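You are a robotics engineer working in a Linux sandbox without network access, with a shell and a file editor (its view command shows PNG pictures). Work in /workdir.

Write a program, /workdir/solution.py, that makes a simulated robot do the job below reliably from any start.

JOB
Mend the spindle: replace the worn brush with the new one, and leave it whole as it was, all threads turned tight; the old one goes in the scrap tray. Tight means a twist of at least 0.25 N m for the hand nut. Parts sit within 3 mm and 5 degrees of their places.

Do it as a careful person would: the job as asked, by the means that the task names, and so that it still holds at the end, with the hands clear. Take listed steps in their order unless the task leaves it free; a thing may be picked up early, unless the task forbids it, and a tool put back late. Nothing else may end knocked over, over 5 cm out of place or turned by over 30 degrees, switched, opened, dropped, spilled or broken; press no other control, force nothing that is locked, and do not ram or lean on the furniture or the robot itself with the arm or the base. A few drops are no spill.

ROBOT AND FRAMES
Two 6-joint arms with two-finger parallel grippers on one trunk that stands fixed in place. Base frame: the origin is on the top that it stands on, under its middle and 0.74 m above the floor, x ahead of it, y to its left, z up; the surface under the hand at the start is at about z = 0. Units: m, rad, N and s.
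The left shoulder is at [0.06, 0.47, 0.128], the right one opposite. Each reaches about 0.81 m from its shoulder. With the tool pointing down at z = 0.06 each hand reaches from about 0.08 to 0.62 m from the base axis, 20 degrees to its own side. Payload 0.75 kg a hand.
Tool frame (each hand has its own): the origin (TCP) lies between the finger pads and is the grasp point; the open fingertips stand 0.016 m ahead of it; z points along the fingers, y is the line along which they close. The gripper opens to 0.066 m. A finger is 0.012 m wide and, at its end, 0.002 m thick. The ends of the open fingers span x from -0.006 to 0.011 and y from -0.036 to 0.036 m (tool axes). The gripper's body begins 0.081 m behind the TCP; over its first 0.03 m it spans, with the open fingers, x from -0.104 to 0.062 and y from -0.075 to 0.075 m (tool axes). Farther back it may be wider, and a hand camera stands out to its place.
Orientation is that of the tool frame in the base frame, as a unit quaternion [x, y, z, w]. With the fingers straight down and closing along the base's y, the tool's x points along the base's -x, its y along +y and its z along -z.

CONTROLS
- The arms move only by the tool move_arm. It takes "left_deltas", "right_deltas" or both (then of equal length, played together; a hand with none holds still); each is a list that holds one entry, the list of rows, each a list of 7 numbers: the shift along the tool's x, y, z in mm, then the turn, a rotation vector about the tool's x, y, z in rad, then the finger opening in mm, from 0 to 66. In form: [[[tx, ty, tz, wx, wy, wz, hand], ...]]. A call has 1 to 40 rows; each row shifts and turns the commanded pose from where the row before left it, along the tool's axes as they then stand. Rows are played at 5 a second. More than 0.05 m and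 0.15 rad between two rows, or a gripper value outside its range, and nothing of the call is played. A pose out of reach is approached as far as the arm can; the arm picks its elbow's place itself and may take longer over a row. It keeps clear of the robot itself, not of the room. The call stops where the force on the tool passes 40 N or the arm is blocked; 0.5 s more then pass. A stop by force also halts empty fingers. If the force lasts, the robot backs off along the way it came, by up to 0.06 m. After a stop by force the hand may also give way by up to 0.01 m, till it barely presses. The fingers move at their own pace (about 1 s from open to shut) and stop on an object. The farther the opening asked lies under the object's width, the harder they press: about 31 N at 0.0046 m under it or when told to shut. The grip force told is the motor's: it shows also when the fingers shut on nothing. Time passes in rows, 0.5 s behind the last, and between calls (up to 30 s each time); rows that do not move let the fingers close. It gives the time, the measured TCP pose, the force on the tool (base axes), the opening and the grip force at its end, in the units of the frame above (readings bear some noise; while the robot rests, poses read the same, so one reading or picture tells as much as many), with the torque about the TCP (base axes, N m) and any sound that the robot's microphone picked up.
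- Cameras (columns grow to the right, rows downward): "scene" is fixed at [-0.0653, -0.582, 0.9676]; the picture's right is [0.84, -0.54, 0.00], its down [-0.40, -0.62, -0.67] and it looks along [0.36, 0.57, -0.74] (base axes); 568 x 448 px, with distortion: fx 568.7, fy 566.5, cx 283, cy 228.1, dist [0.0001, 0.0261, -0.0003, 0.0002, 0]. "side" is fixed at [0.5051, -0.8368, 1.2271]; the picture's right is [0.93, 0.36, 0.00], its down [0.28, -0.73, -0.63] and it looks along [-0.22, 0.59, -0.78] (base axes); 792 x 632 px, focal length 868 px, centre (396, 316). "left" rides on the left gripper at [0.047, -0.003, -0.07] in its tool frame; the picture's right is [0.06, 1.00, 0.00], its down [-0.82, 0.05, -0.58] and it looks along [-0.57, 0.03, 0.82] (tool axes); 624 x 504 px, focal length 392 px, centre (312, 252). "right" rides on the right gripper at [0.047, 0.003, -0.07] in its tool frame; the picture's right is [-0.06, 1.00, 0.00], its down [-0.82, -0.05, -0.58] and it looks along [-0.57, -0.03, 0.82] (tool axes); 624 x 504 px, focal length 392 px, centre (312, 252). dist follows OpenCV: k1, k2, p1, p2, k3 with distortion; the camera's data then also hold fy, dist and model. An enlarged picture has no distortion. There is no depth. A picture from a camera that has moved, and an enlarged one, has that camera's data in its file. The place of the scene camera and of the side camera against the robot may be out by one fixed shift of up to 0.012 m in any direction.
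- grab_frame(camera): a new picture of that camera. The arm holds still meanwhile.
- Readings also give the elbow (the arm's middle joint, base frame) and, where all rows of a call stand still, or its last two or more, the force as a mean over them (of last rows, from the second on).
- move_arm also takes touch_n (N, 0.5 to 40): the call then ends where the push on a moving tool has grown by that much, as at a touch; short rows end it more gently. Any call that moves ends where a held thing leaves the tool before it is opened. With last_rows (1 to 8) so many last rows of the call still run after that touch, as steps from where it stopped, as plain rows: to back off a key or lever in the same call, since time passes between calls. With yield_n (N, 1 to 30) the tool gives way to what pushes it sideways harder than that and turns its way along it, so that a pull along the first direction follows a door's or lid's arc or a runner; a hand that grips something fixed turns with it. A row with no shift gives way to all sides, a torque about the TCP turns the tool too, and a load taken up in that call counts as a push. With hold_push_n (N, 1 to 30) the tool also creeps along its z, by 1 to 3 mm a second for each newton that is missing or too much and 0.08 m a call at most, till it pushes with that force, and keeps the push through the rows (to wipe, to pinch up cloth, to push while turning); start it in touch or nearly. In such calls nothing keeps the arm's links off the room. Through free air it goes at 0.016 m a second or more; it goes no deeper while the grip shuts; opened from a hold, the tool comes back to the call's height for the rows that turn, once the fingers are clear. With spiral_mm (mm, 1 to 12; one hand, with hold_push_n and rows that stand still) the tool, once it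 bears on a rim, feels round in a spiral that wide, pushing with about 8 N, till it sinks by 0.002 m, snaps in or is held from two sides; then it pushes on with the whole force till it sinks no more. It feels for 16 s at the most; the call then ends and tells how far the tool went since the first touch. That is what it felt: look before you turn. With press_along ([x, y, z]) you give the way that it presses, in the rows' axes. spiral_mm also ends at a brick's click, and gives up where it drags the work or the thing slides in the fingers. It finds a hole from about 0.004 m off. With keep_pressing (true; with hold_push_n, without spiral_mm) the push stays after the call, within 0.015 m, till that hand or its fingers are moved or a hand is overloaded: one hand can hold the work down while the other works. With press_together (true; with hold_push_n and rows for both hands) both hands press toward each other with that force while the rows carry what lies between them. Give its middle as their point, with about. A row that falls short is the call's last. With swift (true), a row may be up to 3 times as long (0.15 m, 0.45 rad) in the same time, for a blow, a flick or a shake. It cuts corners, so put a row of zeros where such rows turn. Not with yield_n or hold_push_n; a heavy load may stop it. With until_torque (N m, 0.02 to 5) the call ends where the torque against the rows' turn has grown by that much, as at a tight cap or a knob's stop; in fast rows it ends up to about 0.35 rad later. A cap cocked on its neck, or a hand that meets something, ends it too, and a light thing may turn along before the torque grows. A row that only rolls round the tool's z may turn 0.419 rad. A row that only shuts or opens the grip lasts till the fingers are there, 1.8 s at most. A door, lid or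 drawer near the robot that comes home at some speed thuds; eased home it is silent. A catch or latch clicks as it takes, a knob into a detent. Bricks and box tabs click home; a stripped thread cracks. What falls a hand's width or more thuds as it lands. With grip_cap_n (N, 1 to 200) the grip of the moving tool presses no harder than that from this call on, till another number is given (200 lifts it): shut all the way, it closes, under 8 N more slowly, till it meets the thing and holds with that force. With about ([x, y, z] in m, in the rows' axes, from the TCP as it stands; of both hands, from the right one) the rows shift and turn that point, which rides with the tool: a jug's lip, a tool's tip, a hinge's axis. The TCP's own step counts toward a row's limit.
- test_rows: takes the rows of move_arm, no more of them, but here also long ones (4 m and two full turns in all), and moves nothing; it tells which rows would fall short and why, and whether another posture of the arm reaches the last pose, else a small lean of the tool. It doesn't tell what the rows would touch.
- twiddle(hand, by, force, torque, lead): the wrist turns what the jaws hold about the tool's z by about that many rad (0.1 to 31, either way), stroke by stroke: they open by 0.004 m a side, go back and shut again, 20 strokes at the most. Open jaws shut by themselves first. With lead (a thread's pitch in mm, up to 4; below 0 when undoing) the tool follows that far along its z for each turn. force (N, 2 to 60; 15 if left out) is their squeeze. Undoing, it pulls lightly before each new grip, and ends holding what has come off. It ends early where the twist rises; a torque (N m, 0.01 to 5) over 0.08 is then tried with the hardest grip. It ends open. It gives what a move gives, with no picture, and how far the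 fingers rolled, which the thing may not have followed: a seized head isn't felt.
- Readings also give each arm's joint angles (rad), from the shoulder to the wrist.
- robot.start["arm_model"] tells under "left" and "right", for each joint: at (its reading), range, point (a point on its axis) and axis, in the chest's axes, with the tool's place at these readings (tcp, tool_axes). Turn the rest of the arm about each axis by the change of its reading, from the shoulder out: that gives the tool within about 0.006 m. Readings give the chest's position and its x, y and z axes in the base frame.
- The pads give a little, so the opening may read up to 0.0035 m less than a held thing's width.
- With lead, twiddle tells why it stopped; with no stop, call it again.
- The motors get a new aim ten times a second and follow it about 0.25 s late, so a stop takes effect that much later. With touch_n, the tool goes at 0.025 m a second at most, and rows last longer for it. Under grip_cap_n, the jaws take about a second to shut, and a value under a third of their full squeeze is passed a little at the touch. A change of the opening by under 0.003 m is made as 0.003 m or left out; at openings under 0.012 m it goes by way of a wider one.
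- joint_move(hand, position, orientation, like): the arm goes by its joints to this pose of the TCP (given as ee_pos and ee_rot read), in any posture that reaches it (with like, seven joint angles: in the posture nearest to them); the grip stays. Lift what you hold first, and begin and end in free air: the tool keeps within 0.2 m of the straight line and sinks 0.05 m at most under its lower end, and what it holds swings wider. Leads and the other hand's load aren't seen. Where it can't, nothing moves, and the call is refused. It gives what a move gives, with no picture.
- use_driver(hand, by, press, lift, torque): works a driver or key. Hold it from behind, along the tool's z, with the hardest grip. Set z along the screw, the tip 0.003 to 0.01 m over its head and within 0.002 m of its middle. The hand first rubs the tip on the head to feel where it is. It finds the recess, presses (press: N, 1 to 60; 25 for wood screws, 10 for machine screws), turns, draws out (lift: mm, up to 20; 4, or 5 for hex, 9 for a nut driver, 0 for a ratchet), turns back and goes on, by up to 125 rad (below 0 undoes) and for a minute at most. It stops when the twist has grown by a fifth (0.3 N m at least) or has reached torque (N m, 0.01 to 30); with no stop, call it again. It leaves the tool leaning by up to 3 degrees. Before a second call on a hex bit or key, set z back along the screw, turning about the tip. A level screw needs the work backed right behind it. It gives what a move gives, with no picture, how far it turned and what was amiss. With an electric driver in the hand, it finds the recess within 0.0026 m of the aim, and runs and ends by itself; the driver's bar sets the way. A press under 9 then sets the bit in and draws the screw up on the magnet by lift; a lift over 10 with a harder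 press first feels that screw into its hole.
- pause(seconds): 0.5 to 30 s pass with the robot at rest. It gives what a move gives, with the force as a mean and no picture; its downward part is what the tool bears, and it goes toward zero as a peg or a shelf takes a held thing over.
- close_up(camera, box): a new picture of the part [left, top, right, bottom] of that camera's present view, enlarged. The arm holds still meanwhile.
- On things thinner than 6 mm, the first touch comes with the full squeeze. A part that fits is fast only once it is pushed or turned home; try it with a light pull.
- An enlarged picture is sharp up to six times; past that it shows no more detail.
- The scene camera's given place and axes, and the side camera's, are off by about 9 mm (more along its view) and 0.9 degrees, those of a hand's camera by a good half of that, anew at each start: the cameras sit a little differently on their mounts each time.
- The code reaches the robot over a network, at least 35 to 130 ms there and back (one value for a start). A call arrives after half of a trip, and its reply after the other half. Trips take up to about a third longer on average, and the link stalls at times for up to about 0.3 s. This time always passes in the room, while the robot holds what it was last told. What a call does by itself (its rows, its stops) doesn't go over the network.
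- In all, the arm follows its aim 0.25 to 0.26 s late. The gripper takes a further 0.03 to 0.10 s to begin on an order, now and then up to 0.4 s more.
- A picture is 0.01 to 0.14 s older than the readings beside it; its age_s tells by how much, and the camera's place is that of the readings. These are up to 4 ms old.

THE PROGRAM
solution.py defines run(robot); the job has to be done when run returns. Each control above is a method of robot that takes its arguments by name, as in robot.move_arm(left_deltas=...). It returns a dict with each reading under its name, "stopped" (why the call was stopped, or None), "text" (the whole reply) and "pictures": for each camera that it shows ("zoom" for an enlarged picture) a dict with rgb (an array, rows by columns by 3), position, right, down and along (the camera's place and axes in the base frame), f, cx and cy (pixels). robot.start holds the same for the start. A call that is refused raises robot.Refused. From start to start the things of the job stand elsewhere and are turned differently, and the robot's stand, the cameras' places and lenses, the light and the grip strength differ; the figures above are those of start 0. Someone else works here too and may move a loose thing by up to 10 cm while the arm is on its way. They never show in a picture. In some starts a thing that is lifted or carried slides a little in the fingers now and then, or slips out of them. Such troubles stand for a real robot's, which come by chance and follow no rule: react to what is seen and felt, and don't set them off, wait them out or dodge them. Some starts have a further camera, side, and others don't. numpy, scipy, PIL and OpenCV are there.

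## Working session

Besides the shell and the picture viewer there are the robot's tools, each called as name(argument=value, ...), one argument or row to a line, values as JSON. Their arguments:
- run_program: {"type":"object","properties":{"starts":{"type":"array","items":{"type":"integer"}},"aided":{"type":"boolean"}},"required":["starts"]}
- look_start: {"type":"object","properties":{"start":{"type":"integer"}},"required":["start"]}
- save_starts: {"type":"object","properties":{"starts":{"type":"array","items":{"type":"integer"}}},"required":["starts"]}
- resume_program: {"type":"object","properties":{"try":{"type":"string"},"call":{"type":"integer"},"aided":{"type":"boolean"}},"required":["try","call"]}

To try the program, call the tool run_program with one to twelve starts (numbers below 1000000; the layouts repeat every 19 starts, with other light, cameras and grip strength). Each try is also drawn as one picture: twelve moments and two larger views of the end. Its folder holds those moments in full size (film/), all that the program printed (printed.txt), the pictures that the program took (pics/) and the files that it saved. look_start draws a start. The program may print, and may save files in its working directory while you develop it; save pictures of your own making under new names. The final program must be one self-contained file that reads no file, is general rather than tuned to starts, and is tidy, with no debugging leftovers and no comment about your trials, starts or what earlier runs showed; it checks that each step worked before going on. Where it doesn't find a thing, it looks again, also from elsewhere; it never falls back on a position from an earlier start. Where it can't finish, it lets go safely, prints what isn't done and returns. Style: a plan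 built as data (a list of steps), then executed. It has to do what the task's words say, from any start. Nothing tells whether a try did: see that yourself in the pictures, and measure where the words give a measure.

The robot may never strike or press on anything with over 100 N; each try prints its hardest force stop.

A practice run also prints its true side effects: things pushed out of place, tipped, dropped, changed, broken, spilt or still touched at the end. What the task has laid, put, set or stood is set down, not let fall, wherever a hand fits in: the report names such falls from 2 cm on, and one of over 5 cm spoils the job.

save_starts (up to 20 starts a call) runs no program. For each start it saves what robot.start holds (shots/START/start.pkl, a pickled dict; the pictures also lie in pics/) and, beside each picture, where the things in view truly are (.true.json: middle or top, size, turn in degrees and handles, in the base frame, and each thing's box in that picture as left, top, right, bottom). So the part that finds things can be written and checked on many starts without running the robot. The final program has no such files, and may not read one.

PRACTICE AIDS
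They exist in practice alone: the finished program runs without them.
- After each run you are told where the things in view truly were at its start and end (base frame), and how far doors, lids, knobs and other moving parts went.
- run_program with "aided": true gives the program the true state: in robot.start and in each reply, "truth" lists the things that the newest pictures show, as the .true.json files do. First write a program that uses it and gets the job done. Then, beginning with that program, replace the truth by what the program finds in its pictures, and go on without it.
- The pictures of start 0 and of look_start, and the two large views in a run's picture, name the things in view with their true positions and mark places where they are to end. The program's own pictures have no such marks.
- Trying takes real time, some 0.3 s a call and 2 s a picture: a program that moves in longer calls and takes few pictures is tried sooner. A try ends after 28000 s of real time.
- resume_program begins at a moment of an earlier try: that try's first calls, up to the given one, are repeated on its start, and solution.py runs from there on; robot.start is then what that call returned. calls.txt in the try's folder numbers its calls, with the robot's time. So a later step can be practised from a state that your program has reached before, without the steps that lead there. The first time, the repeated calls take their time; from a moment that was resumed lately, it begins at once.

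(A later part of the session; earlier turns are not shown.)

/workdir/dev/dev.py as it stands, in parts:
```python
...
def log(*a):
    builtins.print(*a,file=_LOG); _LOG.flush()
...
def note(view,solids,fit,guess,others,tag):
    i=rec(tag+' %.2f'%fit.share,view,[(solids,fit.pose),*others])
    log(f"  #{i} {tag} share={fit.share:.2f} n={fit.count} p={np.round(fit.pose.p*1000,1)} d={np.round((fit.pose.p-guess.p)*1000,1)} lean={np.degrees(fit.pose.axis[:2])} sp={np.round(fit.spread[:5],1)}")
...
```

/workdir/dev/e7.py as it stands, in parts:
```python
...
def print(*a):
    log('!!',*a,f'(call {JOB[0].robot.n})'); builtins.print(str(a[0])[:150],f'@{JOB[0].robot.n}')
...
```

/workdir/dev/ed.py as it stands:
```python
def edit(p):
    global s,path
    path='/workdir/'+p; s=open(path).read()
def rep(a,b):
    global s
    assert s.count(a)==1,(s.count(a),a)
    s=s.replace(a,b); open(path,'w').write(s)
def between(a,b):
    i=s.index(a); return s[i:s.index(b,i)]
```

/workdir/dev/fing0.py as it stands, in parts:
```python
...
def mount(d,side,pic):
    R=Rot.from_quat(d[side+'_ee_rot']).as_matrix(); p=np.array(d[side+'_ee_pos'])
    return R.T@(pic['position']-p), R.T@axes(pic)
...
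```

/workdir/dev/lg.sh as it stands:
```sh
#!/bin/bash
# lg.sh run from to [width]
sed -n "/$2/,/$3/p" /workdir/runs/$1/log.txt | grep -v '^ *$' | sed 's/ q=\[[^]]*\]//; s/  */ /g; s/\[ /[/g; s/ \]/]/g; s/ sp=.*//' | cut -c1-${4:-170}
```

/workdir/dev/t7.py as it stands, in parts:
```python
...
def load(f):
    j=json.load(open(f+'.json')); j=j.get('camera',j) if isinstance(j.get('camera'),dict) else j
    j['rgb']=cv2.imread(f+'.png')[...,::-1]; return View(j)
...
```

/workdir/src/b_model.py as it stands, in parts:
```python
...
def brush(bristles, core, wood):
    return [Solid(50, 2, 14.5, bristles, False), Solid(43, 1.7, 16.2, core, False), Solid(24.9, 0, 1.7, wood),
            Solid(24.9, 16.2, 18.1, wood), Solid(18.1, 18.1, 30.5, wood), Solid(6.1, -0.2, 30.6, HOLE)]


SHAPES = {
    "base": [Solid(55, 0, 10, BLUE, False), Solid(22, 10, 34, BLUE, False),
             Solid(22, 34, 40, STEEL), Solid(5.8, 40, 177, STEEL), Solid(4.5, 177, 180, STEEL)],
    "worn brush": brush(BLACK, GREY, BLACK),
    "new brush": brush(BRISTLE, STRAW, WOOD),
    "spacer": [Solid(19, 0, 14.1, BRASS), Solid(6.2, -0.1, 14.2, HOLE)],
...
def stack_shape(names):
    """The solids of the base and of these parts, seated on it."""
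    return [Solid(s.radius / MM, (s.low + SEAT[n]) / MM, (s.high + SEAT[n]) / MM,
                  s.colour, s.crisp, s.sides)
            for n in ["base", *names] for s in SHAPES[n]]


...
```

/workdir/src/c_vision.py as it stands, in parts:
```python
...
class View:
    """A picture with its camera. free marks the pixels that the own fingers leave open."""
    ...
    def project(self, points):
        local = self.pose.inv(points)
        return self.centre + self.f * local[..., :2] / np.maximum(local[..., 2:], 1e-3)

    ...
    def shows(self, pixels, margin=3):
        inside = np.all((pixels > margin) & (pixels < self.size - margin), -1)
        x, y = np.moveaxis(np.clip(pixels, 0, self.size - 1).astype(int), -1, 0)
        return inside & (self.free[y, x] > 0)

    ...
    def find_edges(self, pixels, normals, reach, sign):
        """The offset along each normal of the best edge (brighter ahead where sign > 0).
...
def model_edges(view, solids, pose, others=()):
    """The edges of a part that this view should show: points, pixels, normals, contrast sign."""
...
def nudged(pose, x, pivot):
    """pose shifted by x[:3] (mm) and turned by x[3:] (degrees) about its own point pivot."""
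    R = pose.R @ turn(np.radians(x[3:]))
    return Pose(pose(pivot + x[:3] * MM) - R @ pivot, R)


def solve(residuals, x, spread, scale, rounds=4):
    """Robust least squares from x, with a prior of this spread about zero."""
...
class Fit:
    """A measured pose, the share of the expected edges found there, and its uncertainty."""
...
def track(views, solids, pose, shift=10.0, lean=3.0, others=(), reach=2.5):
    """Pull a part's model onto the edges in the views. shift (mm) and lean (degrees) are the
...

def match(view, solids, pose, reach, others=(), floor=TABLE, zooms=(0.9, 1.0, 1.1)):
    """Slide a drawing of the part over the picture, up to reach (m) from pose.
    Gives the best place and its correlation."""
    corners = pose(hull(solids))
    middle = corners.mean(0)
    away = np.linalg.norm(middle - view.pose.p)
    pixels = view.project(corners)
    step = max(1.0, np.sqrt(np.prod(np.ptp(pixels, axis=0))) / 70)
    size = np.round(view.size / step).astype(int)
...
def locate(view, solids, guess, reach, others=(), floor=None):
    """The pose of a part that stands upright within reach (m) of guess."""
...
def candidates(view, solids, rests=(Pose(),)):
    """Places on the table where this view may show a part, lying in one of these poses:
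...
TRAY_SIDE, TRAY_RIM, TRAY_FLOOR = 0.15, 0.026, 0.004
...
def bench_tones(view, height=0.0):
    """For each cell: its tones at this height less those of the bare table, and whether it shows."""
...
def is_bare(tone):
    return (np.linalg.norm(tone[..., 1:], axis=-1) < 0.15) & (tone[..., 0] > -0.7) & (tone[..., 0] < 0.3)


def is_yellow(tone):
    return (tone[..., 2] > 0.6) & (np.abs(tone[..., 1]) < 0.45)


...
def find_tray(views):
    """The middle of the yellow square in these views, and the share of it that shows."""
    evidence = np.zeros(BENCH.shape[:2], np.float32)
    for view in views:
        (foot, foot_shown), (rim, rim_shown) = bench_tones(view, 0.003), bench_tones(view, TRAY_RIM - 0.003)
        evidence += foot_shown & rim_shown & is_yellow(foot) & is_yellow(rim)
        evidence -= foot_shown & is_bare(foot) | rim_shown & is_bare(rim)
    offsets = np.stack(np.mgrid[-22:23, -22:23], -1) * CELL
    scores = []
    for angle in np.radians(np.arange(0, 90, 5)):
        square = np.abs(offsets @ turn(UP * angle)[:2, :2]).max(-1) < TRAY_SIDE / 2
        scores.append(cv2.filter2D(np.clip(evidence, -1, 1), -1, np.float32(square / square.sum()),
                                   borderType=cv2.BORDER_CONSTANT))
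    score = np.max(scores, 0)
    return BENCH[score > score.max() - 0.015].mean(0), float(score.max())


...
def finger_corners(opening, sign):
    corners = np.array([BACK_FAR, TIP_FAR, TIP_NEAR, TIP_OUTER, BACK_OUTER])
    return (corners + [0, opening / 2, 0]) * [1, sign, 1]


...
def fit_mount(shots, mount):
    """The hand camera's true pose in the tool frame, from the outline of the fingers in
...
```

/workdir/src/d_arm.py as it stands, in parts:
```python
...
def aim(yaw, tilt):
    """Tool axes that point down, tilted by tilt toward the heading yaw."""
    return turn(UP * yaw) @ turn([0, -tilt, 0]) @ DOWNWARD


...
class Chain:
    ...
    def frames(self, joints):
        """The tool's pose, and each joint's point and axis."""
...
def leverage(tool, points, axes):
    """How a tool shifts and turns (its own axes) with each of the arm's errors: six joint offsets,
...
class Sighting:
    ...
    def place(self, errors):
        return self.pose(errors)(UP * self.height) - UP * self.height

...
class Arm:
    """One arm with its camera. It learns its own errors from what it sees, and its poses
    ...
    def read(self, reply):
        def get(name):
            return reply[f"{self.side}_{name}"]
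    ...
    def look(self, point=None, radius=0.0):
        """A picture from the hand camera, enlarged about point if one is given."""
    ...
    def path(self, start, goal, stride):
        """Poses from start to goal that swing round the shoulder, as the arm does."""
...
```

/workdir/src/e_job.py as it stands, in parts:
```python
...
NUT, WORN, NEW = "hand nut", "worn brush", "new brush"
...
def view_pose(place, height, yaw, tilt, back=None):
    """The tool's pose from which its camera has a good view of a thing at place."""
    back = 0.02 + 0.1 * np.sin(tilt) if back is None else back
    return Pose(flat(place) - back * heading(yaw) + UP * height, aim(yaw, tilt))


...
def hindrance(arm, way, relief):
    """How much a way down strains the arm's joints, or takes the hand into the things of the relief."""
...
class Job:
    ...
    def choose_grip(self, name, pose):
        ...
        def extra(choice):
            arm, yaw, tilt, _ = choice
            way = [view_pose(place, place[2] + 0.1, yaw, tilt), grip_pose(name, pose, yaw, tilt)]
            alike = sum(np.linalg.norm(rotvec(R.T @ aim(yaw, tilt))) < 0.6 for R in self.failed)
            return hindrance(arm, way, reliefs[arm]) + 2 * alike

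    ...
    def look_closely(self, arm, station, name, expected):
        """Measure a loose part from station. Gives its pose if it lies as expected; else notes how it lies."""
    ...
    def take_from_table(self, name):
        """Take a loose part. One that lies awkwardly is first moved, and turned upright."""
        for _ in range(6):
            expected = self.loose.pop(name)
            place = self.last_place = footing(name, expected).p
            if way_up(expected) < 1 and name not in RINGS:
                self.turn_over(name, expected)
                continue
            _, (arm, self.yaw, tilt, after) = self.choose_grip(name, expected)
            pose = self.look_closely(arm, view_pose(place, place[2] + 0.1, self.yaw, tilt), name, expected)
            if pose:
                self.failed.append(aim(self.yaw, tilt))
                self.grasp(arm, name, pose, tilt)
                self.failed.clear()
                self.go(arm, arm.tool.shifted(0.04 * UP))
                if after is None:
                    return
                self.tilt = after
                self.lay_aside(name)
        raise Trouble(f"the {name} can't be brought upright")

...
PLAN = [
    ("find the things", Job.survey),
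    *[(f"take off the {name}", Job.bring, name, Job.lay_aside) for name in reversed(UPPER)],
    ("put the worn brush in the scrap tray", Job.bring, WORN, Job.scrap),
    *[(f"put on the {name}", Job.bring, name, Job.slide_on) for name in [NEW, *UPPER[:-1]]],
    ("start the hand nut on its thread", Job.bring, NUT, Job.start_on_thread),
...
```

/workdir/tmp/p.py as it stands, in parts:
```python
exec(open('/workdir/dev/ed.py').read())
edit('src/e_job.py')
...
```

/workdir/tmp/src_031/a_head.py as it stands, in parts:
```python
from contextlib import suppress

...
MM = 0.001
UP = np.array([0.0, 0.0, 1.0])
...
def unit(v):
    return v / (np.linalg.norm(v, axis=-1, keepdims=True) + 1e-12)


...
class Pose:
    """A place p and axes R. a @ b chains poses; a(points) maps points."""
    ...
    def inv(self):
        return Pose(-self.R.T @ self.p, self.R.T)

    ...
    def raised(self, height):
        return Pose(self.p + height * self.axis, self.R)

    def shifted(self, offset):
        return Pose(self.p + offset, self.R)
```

```bash
cd /workdir && dev/lg.sh 033_start1 "DROP spacer" "call 194" 190; cat dev/vr.py | head -30
```

```text
DROP spacer at [332. 591. 225.] -> ([311, 582, 19], 90) miss [-183.4 -84.4 184.7] 0.3
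!! Trying to take off the spacer: the spacer slipped out of the fingers. (call 173)
 L regain grip t=357 p=[325.6 591. 244.4] F=[-1. -2. -2.] Tz=-0.02 o=66.1 
 L travel t=359 p=[246.3 554. 330.4] F=[-2. -1. -4.] Tz=-0.02 o=66.1 miss [3.5 2.8 0.4] 0.6
 L travel t=363 p=[242.2 550.9 299.3] F=[3. 1. 3.] Tz=-0.02 o=66.1 miss [-0.3 -0.7 -0.7] 0.5
 #29 identify like=0.72 up=-0.00 share=0.87 n=138 p=[301.3 584.6 20.7] d=[-7.5 3.4 20.7] lean=[50.82 -26.46]
 GRIP spacer up=0 at [307. 582. 1.] axis [-0.89 0.46 0.] -> left yaw-b -0.88 tilt 52 -38 cost 15.8
 L travel t=373 p=[218.7 626.7 102.] F=[-1. 1. 2.] Tz=-0.14 o=66.1 miss [-0.2 -0.8 0.6] 0.3
 #30 see_loose share=0.38 n=55 p=[318.4 578.6 11.3] d=[4.5 0.6 -9.4] lean=[-52.71 10.97]
 #31 identify like=0.40 up=1.00 share=0.00 n=0 p=[306.5 581.9 1.5] d=[0. 0. 0.] lean=[0. 0.]
!! Trying to take off the spacer: the spacer is not where it lay. (call 180)
 L rise t=391 p=[218.1 627.2 240.9] F=[0. 1. -3.] Tz=0.12 o=66.1 miss [-0.3 0.2 -1.1] 0.1
 L travel t=396 p=[243. 553.7 331.3] F=[-2. -1. -4.] Tz=-0.02 o=66.1 miss [0.9 1. 1.3] 0.2
 L travel t=400 p=[242.2 551.3 300.9] F=[-0. 0. 2.] Tz=0.00 o=66.1 miss [-0.4 -0.3 0.9] 0.4
 #32 identify like=0.72 up=-0.00 share=0.87 n=136 p=[313.7 578. 21.1] d=[5.1 -3. 21.1] lean=[-50.82 26.45]
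 GRIP spacer up=0 at [306. 582. 2.] axis [-0.89 0.46 -0.] -> left yaw-b -0.88 tilt 52 -38 cost 15.2
 L travel t=410 p=[219.2 625.3 100.1] F=[-0. -0. 2.] Tz=-0.08 o=66.1 miss [0.5 -2.1 -1.7] 0.4
 #33 see_loose share=0.39 n=57 p=[318.4 578.7 11.5] d=[4.7 0.7 -9.5] lean=[-52.87 10.65]
 #34 identify like=0.40 up=1.00 share=0.00 n=0 p=[306.3 581.8 1.9] d=[0. 0. 0.] lean=[0. 0.]
!! Trying to take off the spacer: the spacer is not where it lay. (call 187)
 L rise t=430 p=[218.3 628.2 240.9] F=[0. 1. -3.] Tz=0.12 o=66.1 miss [-0.6 2.8 -1.1] 0.7
 L travel t=435 p=[241. 552.1 331.7] F=[-2. -1. -4.] Tz=-0.06 o=66.1 miss [-1.1 -0.6 1.7] 0.9
 L travel t=441 p=[243.7 552.5 300.5] F=[0. 1. 2.] Tz=-0.01 o=66.1 miss [1.1 0.7 0.5] 0.1
 #35 identify like=0.73 up=-0.00 share=0.90 n=142 p=[301.2 584.4 20.2] d=[-7.2 3.3 20.2] lean=[50.8 -26.49]
 GRIP spacer up=0 at [306. 582. 1.] axis [-0.89 0.46 0.] -> left yaw-b -0.88 tilt 52 -38 cost 16.4
 L travel t=452 p=[217.5 624. 101.3] F=[-1. 1. 3.] Tz=-0.14 o=66.1 miss [-1.3 -3.4 0.2] 0.4
 #36 see_loose share=0.38 n=55 p=[319. 578.6 11.2] d=[5.2 0.8 -9.] lean=[-53.29 9.93]
 #37 identify like=0.39 up=1.00 share=0.00 n=0 p=[306.3 581.7 1.] d=[0. 0. 0.] lean=[0. 0.]
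!! Trying to take off the spacer: the spacer is not where it lay. (call 194)
exec(open('/workdir/dev/dbg.py').read())
# vr.py run size cols [index ranges or tag substrings]
vs=loadrec(sys.argv[1]); size=int(sys.argv[2]); cols=int(sys.argv[3]); sel=sys.argv[4:]
def want(i,v):
    for s in sel:
        if s[0].isdigit():
            a,_,b=s.partition('-')
            if int(a)<=i<=int(b or a): return True
        elif s in v.tag: return True
    return not sel
ims=[]
for i,v in enumerate(vs):
    if not want(i,v): continue
    im=overlay(v,[(shp(n),p) for n,p in v.things],size)
    cv2.putText(im,f'{i} {v.tag}',(3,14),0,0.5,(255,255,0),1,cv2.LINE_AA); ims.append(im)
sheet(ims,cols=cols); print(len(ims),'of',len(vs))
```

```bash
cd /workdir && dev/lg.sh 032_start18 "== 6" "== 7" 150 | grep -v grasp; dev/lg.sh 018_start25 "== 6" "== 7" 150 | grep -v grasp
```

```text
== 6 put the worn brush in the scrap tray (call 196)
 L travel t=422 p=[233.5 569. 330.9] F=[1. -0. -2.] Tz=0.02 o=65.8 miss [0.5 -1.1 0.9] 0.6
 R travel t=430 p=[274. 55. 114.] F=[1. 0. 2.] Tz=0.13 o=66.0 miss [0.6 0.4 -1.2] 0.2
 #36 see_spindle share=0.87 n=245 p=[276.1 150.1 0.9] d=[-0.1 -3.2 0.9] lean=[-0.03 -0.1]
 #37 is_seated share=0.87 n=200 p=[276.1 150. 41.2] d=[0. -0.1 0.] lean=[-0.02 -0.09]
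 R close_on grip@S t=436 p=[-0.1 -4.7 73.4] F=[-3. -5. 2.] Tz=-0.09 o=37.0 
 R draw_off*@S t=438 p=[0.6 -2.3 98.7] F=[1. 4. 0.] Tz=-0.14 o=11.7 stopped in row 6 (right hand): the held thing left the tool; the commanded pose is
!! Trying to put the worn brush in the scrap tray: the worn brush slipped out of the fingers. (call 204)
 R regain grip@S t=439 p=[-0.2 -5. 132.1] F=[0. 1. -0.] Tz=-0.07 o=66.0 
 R rise@S t=441 p=[0.4 -3.4 226.2] F=[1. 2. -3.] Tz=-0.03 o=66.0 miss [0.5 1.6 -15.8] 1.4
 R travel t=443 p=[273.5 55.4 115.] F=[0. -0. 2.] Tz=0.17 o=66.0 miss [-0.1 1.2 -0.2] 0.2
 #38 see_spindle share=0.88 n=247 p=[276.3 149.8 0.9] d=[-0.2 -3.1 0.9] lean=[0.08 -0.08]
 #39 is_seated share=0.87 n=200 p=[276.4 149.8 41.1] d=[0. -0. 0.] lean=[-0.02 -0.08]
 R travel t=447 p=[275.7 52.6 115.1] F=[1. 1. 2.] Tz=0.12 o=66.0 miss [1.9 -1.2 -0.1] 0.5
 #40 see_spindle share=0.87 n=246 p=[276.3 150.3 0.7] d=[-0.3 -2.2 0.7] lean=[0.07 -0.21]
 #41 is_seated share=0.87 n=201 p=[276.3 150.1 40.9] d=[0. -0.1 0.] lean=[0. -0.2]
 R close_on grip@S t=454 p=[-0.1 -4.5 73.2] F=[-0. -1. 3.] Tz=0.12 o=36.8 
 R draw_off*@S t=457 p=[-0.1 -1.2 193.6] F=[1. 2. -4.] Tz=-0.05 o=36.8 miss [0.2 0.1 -2.4] 0.3
 #42 see_held share=0.93 n=186 p=[277.6 155.1 192.4] d=[0.3 2.4 -1.2] lean=[-0.33 -0.04]
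 R travel* t=463 p=[440.9 -219.6 65.1] F=[0. 0. 1.] Tz=0.12 o=34.5 miss [-4.1 -2. 1.2] 0.5
 R lower_onto* t=464 p=[444.5 -215. 19.2] F=[0. 0. 2.] Tz=-0.03 o=34.5 miss [-0.2 2.5 0.2] 0.5
 R bear_down* t=466 p=[446.2 -214.2 6.] F=[0. 1. 2.] Tz=-0.07 o=34.5 
 R bear_down* t=468 p=[446.8 -214. 5.8] F=[-1. 0. 4.] Tz=-0.03 o=34.5 
 R let_go grip t=469 p=[443. -219. 38.3] F=[0. 0. 4.] Tz=-0.05 o=66.0 
 R let_go t=470 p=[444.9 -219.3 63.5] F=[0. -0. -2.] Tz=0.08 o=66.0 miss [1.9 -0.4 0.1] 0.5
 R travel t=474 p=[359.4 -272.5 299.4] F=[-3. -2. -3.] Tz=0.04 o=66.0 miss [-2. -0.1 -0.6] 0.4
 #43 is_scrapped share=0.87 n=199 p=[447.7 -213.3 14.2] d=[2.7 4.2 10.2] lean=[-0.42 0.06]
== 7 put on the new brush (call 226)
== 6 put the worn brush in the scrap tray (call 158)
 L travel t=311 p=[191. 620.8 332.] F=[-0. 0. -3.] Tz=-0.01 o=65.9 miss [-1.1 0.7 2.] 0.5
 R travel t=318 p=[270.5 52.4 122.4] F=[1. 2. 3.] Tz=0.11 o=65.9 miss [-0.2 -0. 7.2] 0.7
 #26 see_spindle share=0.90 n=259 p=[274.5 148.2 1.2] d=[-0.6 -4.1 1.2] lean=[0.07 -0.15]
 #27 is_seated share=0.89 n=204 p=[274.6 148. 41.4] d=[0. -0.1 0.] lean=[-0.03 -0.13]
 R close_on grip@S t=327 p=[-0.4 -4.8 73.7] F=[3. 4. -0.] Tz=0.13 o=37.1 
 R draw_off*@S t=329 p=[-0.1 -2.9 100.5] F=[1. 3. -0.] Tz=0.10 o=11.8 stopped in row 6 (right hand): the held thing left the tool; the commanded pose 
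!! Trying to put the worn brush in the scrap tray: the worn brush slipped out of the fingers. (call 168)
 R regain grip@S t=330 p=[-0.1 -5.9 134.] F=[-0. -0. -0.] Tz=0.02 o=65.9 
 R regain@S t=332 p=[-1.3 -4.2 215.6] F=[0. 0. -3.] Tz=-0.08 o=65.9 miss [-1.2 1.7 -16.4] 1.4
 R travel t=334 p=[272. 51.4 115.2] F=[1. 0. 2.] Tz=0.11 o=65.9 miss [1.4 -0.8 0.] 0.9
 #28 see_spindle share=0.88 n=249 p=[274.7 149.3 0.6] d=[-0.3 -2.8 0.6] lean=[0.16 -0.15]
 #29 is_seated share=0.90 n=205 p=[274.9 149.1 40.9] d=[0. -0.1 0.] lean=[-0.06 -0.12]
 R travel t=336 p=[269.3 51.6 113.9] F=[-1. -1. 1.] Tz=-0.05 o=65.9 miss [-1.3 -0.2 -1.3] 0.6
 #30 see_spindle share=0.88 n=250 p=[274.2 149.7 0.4] d=[-0.8 -2. 0.4] lean=[0.23 -0.25]
 #31 is_seated share=0.88 n=202 p=[274.5 149.5 40.6] d=[0.1 0. -0.] lean=[-0.03 -0.22]
 R close_on grip@S t=343 p=[0.1 -5.8 73.] F=[-1. -1. 1.] Tz=0.07 o=36.8 
 R draw_off*@S t=347 p=[-1.7 -3.4 195.8] F=[0. 1. -5.] Tz=-0.04 o=36.8 miss [-1.4 -1.7 -0.2] 0.3
 #32 see_held share=0.95 n=192 p=[273.4 151.8 193.5] d=[-0.4 2.1 -2.3] lean=[-0.43 0.28]
 R travel* t=353 p=[311.9 -197.2 61.5] F=[1. 0. 2.] Tz=-0.01 o=36.8 miss [2. 2.7 -2.5] 0.2
 R lower_onto* t=354 p=[307.6 -199.1 18.4] F=[0. 0. 2.] Tz=0.00 o=36.8 miss [-2.2 0.9 -0.6] 0.6
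 R bear_down* t=355 p=[308.1 -199.3 8.6] F=[1. 1. 2.] Tz=0.02 o=36.8 
 R bear_down* t=357 p=[310.2 -197.8 4.3] F=[0. -0. 4.] Tz=-0.05 o=36.8 
 R bear_down* t=359 p=[310.2 -197.8 4.3] F=[1. 0. 6.] Tz=0.02 o=36.8 
 R let_go grip t=360 p=[307.5 -204.3 38.4] F=[-0. -0. -0.] Tz=0.02 o=65.9 
 R let_go t=362 p=[305.4 -204.1 62.7] F=[-0. 0. -4.] Tz=0.03 o=65.9 miss [-2.1 0.3 -0.7] 0.2
 R travel t=366 p=[244.5 -274. 256.8] F=[-2. -3. -3.] Tz=-0.01 o=65.9 miss [2.4 -0.6 -3.2] 0.8
 #33 is_scrapped share=0.92 n=206 p=[307.1 -200.1 12.5] d=[-2.9 -0.1 8.5] lean=[-0.16 -0.22]
== 7 put on the new brush (call 191)
```

```bash
cd /workdir && for r in 018 022 031; do grep -H "Trying" runs/${r}_*/printed.txt | cut -c1-150; done; grep -l "tray" runs/*/printed.txt | xargs grep -H -E "rest in the tray|seen in the tray|tray was not" | cut -c1-170
```

```text
runs/018_start25/printed.txt:Trying to put the worn brush in the scrap tray: the worn brush slipped out of the fingers. @168
runs/018_start28/printed.txt:Trying to put on the cotton mop: the cotton mop slipped out of the fingers. @260
runs/018_start28/printed.txt:Trying to put on the clamp flange: the clamp flange slipped out of the fingers. @299
runs/018_start3/printed.txt:Trying to start the hand nut on its thread: the fingers did not close on the hand nut. @306
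runs/018_start35/printed.txt:Trying to put on the new brush: the new brush did not slide home. @195
runs/018_start35/printed.txt:Trying to put on the new brush: the new brush did not slide home. @207
runs/018_start35/printed.txt:Trying to put on the new brush: the new brush did not slide home. @218
runs/022_start38/printed.txt:Trying to put on the new brush: the fingers did not close on the new brush. @184
runs/022_start39/printed.txt:Trying to put on the spacer: the fingers did not close on the spacer. @216
runs/022_start48/printed.txt:Trying to put on the cotton mop: the fingers did not close on the cotton mop. @264
runs/022_start48/printed.txt:Trying to put on the cotton mop: the cotton mop lies where the hands can't get hold of it. @269
runs/031_start50/printed.txt:Trying to put on the spacer: the fingers did not close on the spacer. @210
runs/031_start53/printed.txt:Trying to put on the clamp flange: the clamp flange slipped out of the fingers. @287
runs/031_start53/printed.txt:Trying to put on the clamp flange: the clamp flange slipped out of the fingers. @302
runs/031_start54/printed.txt:Trying to start the hand nut on its thread: the hand nut does not go onto the shaft. @374
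runs/031_start58/printed.txt:Trying to take off the spacer: the spacer slipped out of the fingers. @153
runs/031_start58/printed.txt:Trying to put on the felt disc: the felt disc slipped out of the fingers. @248
runs/031_start59/printed.txt:Trying to put on the clamp flange: the fingers did not close on the clamp flange. @291
runs/031_start61/printed.txt:Trying to put on the felt disc: the fingers did not close on the felt disc. @234
```

```bash
cd /workdir && cat src/[a-y]_*.py > tmp/final.py && python3 - <<'E'
import ast,re,collections
src=open('/workdir/tmp/final.py').read(); t=ast.parse(src)
names=collections.Counter(re.findall(r'[A-Za-z_]\w*',src))
defs=set()
for n in ast.walk(t):
    if isinstance(n,(ast.FunctionDef,ast.ClassDef)): defs.add(n.name)
    if isinstance(n,ast.Name) and isinstance(n.ctx,ast.Store): defs.add(n.id)
    if isinstance(n,ast.arg): defs.add(n.arg)
print('once',[d for d in defs if names[d]==1])
st={n.attr for n in ast.walk(t) if isinstance(n,ast.Attribute) and isinstance(n.ctx,ast.Store)}
ld={n.attr for n in ast.walk(t) if isinstance(n,ast.Attribute) and isinstance(n.ctx,ast.Load)}
print('attrs never read',st-ld)
for f in ast.walk(t):
    if isinstance(f,ast.FunctionDef):
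        s={n.id for n in ast.walk(f) if isinstance(n,ast.Name) and isinstance(n.ctx,ast.Store)}|{a.arg for a in f.args.args}
        l={n.id for n in ast.walk(f) if isinstance(n,ast.Name) and isinstance(n.ctx,ast.Load)}
        if s-l-{'_','self'}: print(f.name,s-l-{'_','self'})
print(max(len(l) for l in src.splitlines()))
E
grep -n "mount_share\|\.force\|\.reply\|fit_mount\|find_tray" dev/dev.py dev/e7.py src/*.py
```

```text
once ['__call__', 'run', '__matmul__']
attrs never read {'reply', 'force', 'mount_share'}
119
dev/dev.py:16:    log(f"  {A.side[0].upper()} {tag:22s} t={A.reply['clock']:.0f} p={np.round(p,1)} F={np.round(A.force,0)} Tz={A.torque[2]:.2f} o={A.opening*1000:.1f} q={A.joints[3:]} {A.reply['stopped'] or ''}")
dev/dev.py:33:    if any(k in o for k in('spiral_mm','until_torque','hold_push_n')) or 'sound' in self.reply['text'] or 'heard' in self.reply['text']: log('      ',extra(self.reply)[:300])
src/c_vision.py:351:def find_tray(views):
src/c_vision.py:387:def fit_mount(shots, mount):
src/d_arm.py:117:        self.mount, self.mount_share = fit_mount([(self.lens, self.opening)], self.told_mount)
src/d_arm.py:123:        self.force = np.array(reply.get(f"{self.side}_mean force", get("ft_force")))
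src/d_arm.py:126:        self.levers, self.reply = leverage(*self.chain.frames(self.joints)), reply
src/e_job.py:382:        middle, share = find_tray([self.far.look()])
src/e_job.py:387:            place, share = find_tray([view])
```

```bash
cd /workdir && cat dev/dev.py; grep -n "track(" src/*.py
```

```text
import builtins, pickle, sys, os, traceback
np.set_printoptions(precision=2, suppress=True, linewidth=200)
_LOG=open('log.txt','w'); REC=[]; CLOCK=[0]; JOB=[None]; MOVES=[]; ARMS={}; TRUTH={}
def log(*a):
    builtins.print(*a,file=_LOG); _LOG.flush()
def tru(r,name):
    for t in r.get('truth',[]):
        if t['name']==name and 'centre' in t: return t
def extra(r): return ' | '.join(l for l in r['text'].split('\n') if not l.startswith(('left','right','chest','clock')))
def show(A,tag=''):
    p=A.tool.p*1000
    J=JOB[0]
    if J and J.hand is A: p=J.underside*1000; tag+='*'
    if A.spindle_sightings and np.linalg.norm(flat(A.tool.p-A.spindle))<0.03: p=p-flat(A.shaft())*1000; tag+='@S'
    log(f"  {A.side[0].upper()} {tag:22s} t={A.reply['clock']:.0f} p={np.round(p,1)} F={np.round(A.force,0)} Tz={A.torque[2]:.2f} o={A.opening*1000:.1f} q={A.joints[3:]} {A.reply['stopped'] or ''}")
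def rec(tag,view,things=()):
    REC.append(dict(tag=tag,rgb=cv2.imencode('.jpg',view.rgb,[1,96])[1].tobytes(),f=view.f,centre=view.centre,p=view.pose.p,R=view.pose.R,free=cv2.imencode('.png',view.free)[1].tobytes(),things=[([(s.radius/MM,s.low/MM,s.high/MM,s.colour,s.crisp,s.sides) for s in (shp(n))],p.p,p.R) for n,p in things]))
    return len(REC)-1
def shp(n): return SHAPES[n] if isinstance(n,str) else stack_shape(n) if (not n or isinstance(n[0],str)) else n
def dump():
    pickle.dump(REC,open('rec.pkl','wb'))
def caller(skip=('play','move','settle','grip','wrapped','locate','w_play','w_locate','w_track','w_move','go','press','c_play')):
    f=sys._getframe(2); via=[]
    while f.f_code.co_name in skip or f.f_code.co_name.startswith('<'):
        if f.f_code.co_name in('settle','grip'): via.append(f.f_code.co_name)
        f=f.f_back
    return ' '.join([f.f_code.co_name]+via)
FULL=['worn brush','spacer','felt disc','cotton mop','clamp flange','hand nut']
_play=Arm.play
def w_play(self,rows,**o):
    ARMS[self.side]=self; r=_play(self,rows,**o); show(self,caller()); CLOCK[0]+=1
    if any(k in o for k in('spiral_mm','until_torque','hold_push_n')) or 'sound' in self.reply['text'] or 'heard' in self.reply['text']: log('      ',extra(self.reply)[:300])
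    return r
Arm.play=w_play
_locate=locate; _track=track; _depth=[0]
def note(view,solids,fit,guess,others,tag):
    i=rec(tag+' %.2f'%fit.share,view,[(solids,fit.pose),*others])
    log(f"  #{i} {tag} share={fit.share:.2f} n={fit.count} p={np.round(fit.pose.p*1000,1)} d={np.round((fit.pose.p-guess.p)*1000,1)} lean={np.degrees(fit.pose.axis[:2])} sp={np.round(fit.spread[:5],1)}")
def w_locate(view,solids,guess,reach,others=(),floor=None):
    _depth[0]+=1
    try: fit=_locate(view,solids,guess,reach,others,floor)
    finally: _depth[0]-=1
    if not _depth[0]: note(view,solids,fit,guess,others,caller())
    return fit
def w_track(views,solids,pose,shift=10.0,lean=3.0,others=(),reach=2.5):
    fit=_track(views,solids,pose,shift,lean,others,reach)
    if not _depth[0]: note(views[0],solids,fit,pose,others,caller())
    return fit
locate=w_locate; track=w_track

_move=Arm.move
def w_move(self,*goals,**o):
    P=self.trace(goals,o.get('stride',0.03)); s0=self.drag; s1=self.rows(P)[1]; n=CLOCK[0]
    r=_move(self,*goals,**o); MOVES.append(dict(side=self.side,P=P,s0=s0,s1=s1,q=self.joints,n=n,held=JOB[0].hand is self,stopped=r)); e=(self.tool.p-goals[-1].p)*1000
    _LOG.seek(_LOG.tell()-1); log(' miss',np.round(e,1),'%.1f'%np.degrees(np.linalg.norm(rotvec(self.tool.R.T@goals[-1].R)))); return r
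Arm.move=w_move
src/c_vision.py:135:def track(views, solids, pose, shift=10.0, lean=3.0, others=(), reach=2.5):
src/c_vision.py:227:        fit = track([view], solids, pose.shifted(ray * depth * MM).raised(height * MM), 5, 2, others,
src/c_vision.py:229:        fits.append(track([view], solids, fit.pose, 30, 15, others, 1.5))
src/c_vision.py:243:        fit = track([view], solids, pose, 20, 5, others, 5)
src/e_job.py:138:    fits = [track([view], SHAPES[NUT], pose @ upright((0, 0, 0), yaw), 3, 1, others)
src/e_job.py:376:        part = fit_nut(view, seat, others) if name == NUT else track([view], SHAPES[name], seat, 3, 1, others, 1.5)
```

```bash
cd /workdir && cp -r src tmp/src_033 && python3 - <<'E'
exec(open('/workdir/dev/ed.py').read())
edit('src/c_vision.py')
rep(between('def track(views','def match('),'''def track(view, solids, pose, shift, lean, others=(), reach=2.5):
    """Pull a part's model onto the edges in the view. shift (mm) and lean (degrees) are the
    doubt in the given pose; reach (mm) is how far the first edge search goes."""
    pivot = UP * np.mean([s.high for s in solids if s.crisp])
    spin = 30.0 if any(s.sides for s in solids) else 1e-3
    x, doubt = np.zeros(6), np.full(6, np.inf)
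    for share in (1, 1, 1, 0.7, 0.5, 0.3, 0.15, 0)[0 if reach > 2 else 2:]:
        now = nudged(pose, x, pivot)
        local, pixels, normals, sign = model_edges(view, solids, now, others)
        if len(local) < 12:
            return Fit(pose, 0.0, 0, doubt)
        per_mm = MM * view.f / np.linalg.norm(now(pivot) - view.pose.p)
        offset, found = view.find_edges(pixels, normals, max(2.0, share * reach * per_mm, 0.4 * per_mm), sign)
        if found.sum() < 12:
            return Fit(pose, 0.0, 0, doubt)
        local, target, normals = local[found], (pixels + offset[:, None] * normals)[found], normals[found]

        def residuals(y):
            return ((view.project(nudged(pose, y, pivot)(local)) - target) * normals).sum(1) / max(1.0, per_mm / 3)

        x, doubt = solve(residuals, x, [shift] * 3 + [lean, lean, spin], 0.5 + reach * share)
    close = int((np.abs(residuals(x)) < 1.0).sum())
    return Fit(nudged(pose, x, pivot), close / len(found), close, doubt)


''')
rep('''track([view], solids, pose.shifted(ray * depth * MM).raised(height * MM), 5, 2, others,
                    1.5 if fits else 2.5)''','''track(view, solids, pose.shifted(ray * depth * MM).raised(height * MM), 5, 2, others,
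                    1.5 if fits else 2.5)''')
rep('track([view], solids, fit.pose','track(view, solids, fit.pose')
rep('track([view], solids, pose, 20','track(view, solids, pose, 20')
rep(between('def find_tray(views)','    offsets = np.stack(np.mgrid[-22'),'''def find_tray(view):
    """The middle of the yellow square in this view, and the share of it that shows."""
    (foot, foot_shown), (rim, rim_shown) = bench_tones(view, 0.003), bench_tones(view, TRAY_RIM - 0.003)
    evidence = np.float32(foot_shown & rim_shown & is_yellow(foot) & is_yellow(rim))
    evidence -= foot_shown & is_bare(foot) | rim_shown & is_bare(rim)
''')
rep('''cv2.filter2D(np.clip(evidence, -1, 1), -1, np.float32(square / square.sum()),
                                   borderType=cv2.BORDER_CONSTANT))''','''cv2.filter2D(evidence, -1, np.float32(square / square.sum()), borderType=cv2.BORDER_CONSTANT))''')
rep(s[s.index('def fit_mount('):],'''def fit_mount(picture, opening, mount):
    """The hand camera's true pose in the tool frame, from the outline of the fingers in its picture."""
    view, points, tangents, outward = View(picture, mount), [], [], []
    for sign in (-1, 1):
        corners = finger_corners(opening, sign)
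        for a, b, count in zip(corners, corners[1:], (30, 16, 2, 30)):
            points.append(np.linspace(a, b, count + 2)[1:-1])
            tangents.append(np.tile(unit(b - a), (count, 1)))
            outward += [sign] * count
    points, tangents, outward = np.vstack(points), np.vstack(tangents), np.array(outward)

    keep = view.shows(view.project(points), 25)
    normals = (view.normals(points, tangents) * outward[:, None])[keep]
    light = np.log(view.soft.sum(2))
    offsets = np.mgrid[-15:15.1:0.75, -15:15.1:0.75, -16:16.1:2].reshape(3, -1).T
    local = mount.inv(points[keep])[None] - offsets[:, None] * MM
    pixels = view.centre + view.f * local[..., :2] / local[..., 2:]
    out, inside = (np.clip(pixels + k * normals, 0, view.size - 1).astype(int) for k in (3.5, -3.5))
    step = light[out[..., 1], out[..., 0]] - light[inside[..., 1], inside[..., 0]]
    x = np.r_[offsets[np.clip(step, -0.1, 0.3).mean(1).argmax()], 0, 0, 0]
    for reach in (7, 5, 3, 2, 2):
        view.pose = nudged(mount, x, np.zeros(3))
        pixels, normals = view.project(points), view.normals(points, tangents)
        offset, found = view.find_edges(pixels, normals, reach, outward)
        found &= view.shows(pixels)

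        def residuals(y):
            view.pose = nudged(mount, y, np.zeros(3))
            return 2 * (((view.project(points) - pixels) * normals).sum(1) - offset)[found]

        x, _ = solve(residuals, x, [5, 5, 5, 0.6, 0.6, 0.6], reach / 2.5)
    return nudged(mount, x, np.zeros(3))

''')
edit('src/d_arm.py')
rep('self.mount, self.mount_share = fit_mount([(self.lens, self.opening)], self.told_mount)','self.mount = fit_mount(self.lens, self.opening, self.told_mount)')
rep('''        self.force = np.array(reply.get(f"{self.side}_mean force", get("ft_force")))\n''','')
rep('self.levers, self.reply = leverage(*self.chain.frames(self.joints)), reply','self.levers = leverage(*self.chain.frames(self.joints))')
edit('src/e_job.py')
rep('track([view], SHAPES[NUT]','track(view, SHAPES[NUT]')
rep('track([view], SHAPES[name]','track(view, SHAPES[name]')
rep('find_tray([self.far.look()])','find_tray(self.far.look())')
rep('find_tray([view])','find_tray(view)')
rep('''            pose = self.look_closely(arm, view_pose(place, place[2] + 0.1, self.yaw, tilt), name, expected)
            if pose:
                self.failed.append(aim(self.yaw, tilt))
''','''            self.failed.append(aim(self.yaw, tilt))
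            pose = self.look_closely(arm, view_pose(place, place[2] + 0.1, self.yaw, tilt), name, expected)
            if pose:
''')
rep('return hindrance(arm, way, reliefs[arm]) + 2 * alike','return hindrance(arm, way, reliefs[arm]) + 2 * alike ** 2')
edit('dev/dev.py')
rep('''def w_track(views,solids,pose,shift=10.0,lean=3.0,others=(),reach=2.5):
    fit=_track(views,solids,pose,shift,lean,others,reach)
    if not _depth[0]: note(views[0],''','''_read=Arm.read
def w_read(self,reply):
    self.reply=reply; self.force=np.array(reply.get(f"{self.side}_mean force",reply[f"{self.side}_ft_force"])); return _read(self,reply)
Arm.read=w_read
def w_track(view,solids,pose,shift,lean,others=(),reach=2.5):
    fit=_track(view,solids,pose,shift,lean,others,reach)
    if not _depth[0]: note(view,''')
edit('src/a_head.py')
rep('from contextlib import suppress','''"""Replace the worn brush on the spindle.

The arm nearer to the spindle undoes the hand nut and lays it aside, with the parts over the brush.
The other arm sets the worn brush in the scrap tray and slides the new one on. Then the parts go back
in their order, and the nut is turned tight. Things are found by fitting models of them to the pictures
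of the hand cameras; from these fits each arm also learns how its readings err. PLAN lists the steps.
"""
from contextlib import suppress''')
E
cat src/[a-y]_*.py > tmp/final.py; cat tmp/src_033/[a-y]_*.py > tmp/old.py; ls shots | head -30
python3 - <<'E'
import sys,pickle,glob,numpy as np
sys.path.insert(0,'/workdir/tmp')
import final as N, old as O
class R: pass
for d in sorted(glob.glob('/workdir/shots/*'))[:6]:
    r=R(); r.start=pickle.load(open(d+'/start.pkl','rb'))
    for side in ('left','right'):
        a,b=N.Arm(r,side),O.Arm(r,side)
        out=[np.abs(a.mount.p-b.mount.p).max()]
        vn,vo=N.View(r.start['pictures'][side]),O.View(r.start['pictures'][side])
        tn,to=N.find_tray(vn),O.find_tray([vo]); out+= [np.abs(tn[0]-to[0]).max(),tn[1]-to[1]]
        if side=='left':
            S=['worn brush',*N.UPPER]
            c=N.candidates(vn,N.stack_shape(S))
            if c:
                fn=N.locate(vn,N.stack_shape(S),N.Pose(c[0][1]),0.03); fo=O.locate(vo,O.stack_shape(S),O.Pose(c[0][1]),0.03)
                out+=[fn.share,fo.share,np.abs(fn.pose.p-fo.pose.p).max()]
        print(d[-3:],side,np.round(out,6))
E
```

```text
0
1
10
11
12
13
14
15
16
17
18
2
3
4
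5
6
7
8
9
s/0 left [0.       0.       0.       0.861446 0.861446 0.      ]
s/0 right [0. 0. 0.]
s/1 left [0. 0. 0.]
s/1 right [0. 0. 0.]
/10 left [0.       0.       0.       0.224076 0.224076 0.      ]
/10 right [0. 0. 0.]
/11 left [0.       0.       0.       0.785075 0.785075 0.      ]
/11 right [0. 0. 0.]
/12 left [0.      0.      0.      0.90379 0.90379 0.     ]
/12 right [0. 0. 0.]
/13 left [0.       0.       0.       0.892035 0.892035 0.      ]
/13 right [0. 0. 0.]
```

```bash
cd /workdir && cat src/[a-y]_*.py > solution.py && python3 -c "import ast;ast.parse(open('solution.py').read())" && wc solution.py && grep -n -B3 "^# ------" solution.py | cat -A | cut -c1-80 | head -50; awk 'length>120' solution.py
```

```text
 1813 10361 84407 solution.py
15-UP = np.array([0.0, 0.0, 1.0])$
16-$
17-$
18:# ---------------------------------------------------------------- geometry$
--$
71-        return Pose(self.p + offset, self.R)$
72-$
73-$
74:# ---------------------------------------------------------------- the parts$
--$
191-    return np.vstack(points), np.vstack(tangents)$
192-$
193-$
194:# ---------------------------------------------------------------- seeing$
--$
604-$
605-$
606-$
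607:# ---------------------------------------------------------------- the arms$
--$
909-        return self.play(self.still(1), **options)$
910-$
911-$
912:# ---------------------------------------------------------------- how parts
--$
1080-    return [(abs(offset - 0.05), arm.bearing(place) + offset) for offset in
1081-$
1082-$
1083:# ---------------------------------------------------------------- the job$
```

```bash
cd /workdir && python3 - <<'E'
p='/workdir/src/c_vision.py'; s=open(p).read().rstrip('\n')+'\n'; open(p,'w').write(s)
E
cat src/[a-y]_*.py > solution.py; sed -n 600,610p solution.py; rm -rf tmp/src_034; cp -r src tmp/src_034
```

```text
            return 2 * (((view.project(points) - pixels) * normals).sum(1) - offset)[found]

        x, _ = solve(residuals, x, [5, 5, 5, 0.6, 0.6, 0.6], reach / 2.5)
    return nudged(mount, x, np.zeros(3))


# ---------------------------------------------------------------- the arms

OPEN = 66.0
DOWNWARD = np.diag([-1.0, 1.0, -1.0])
```

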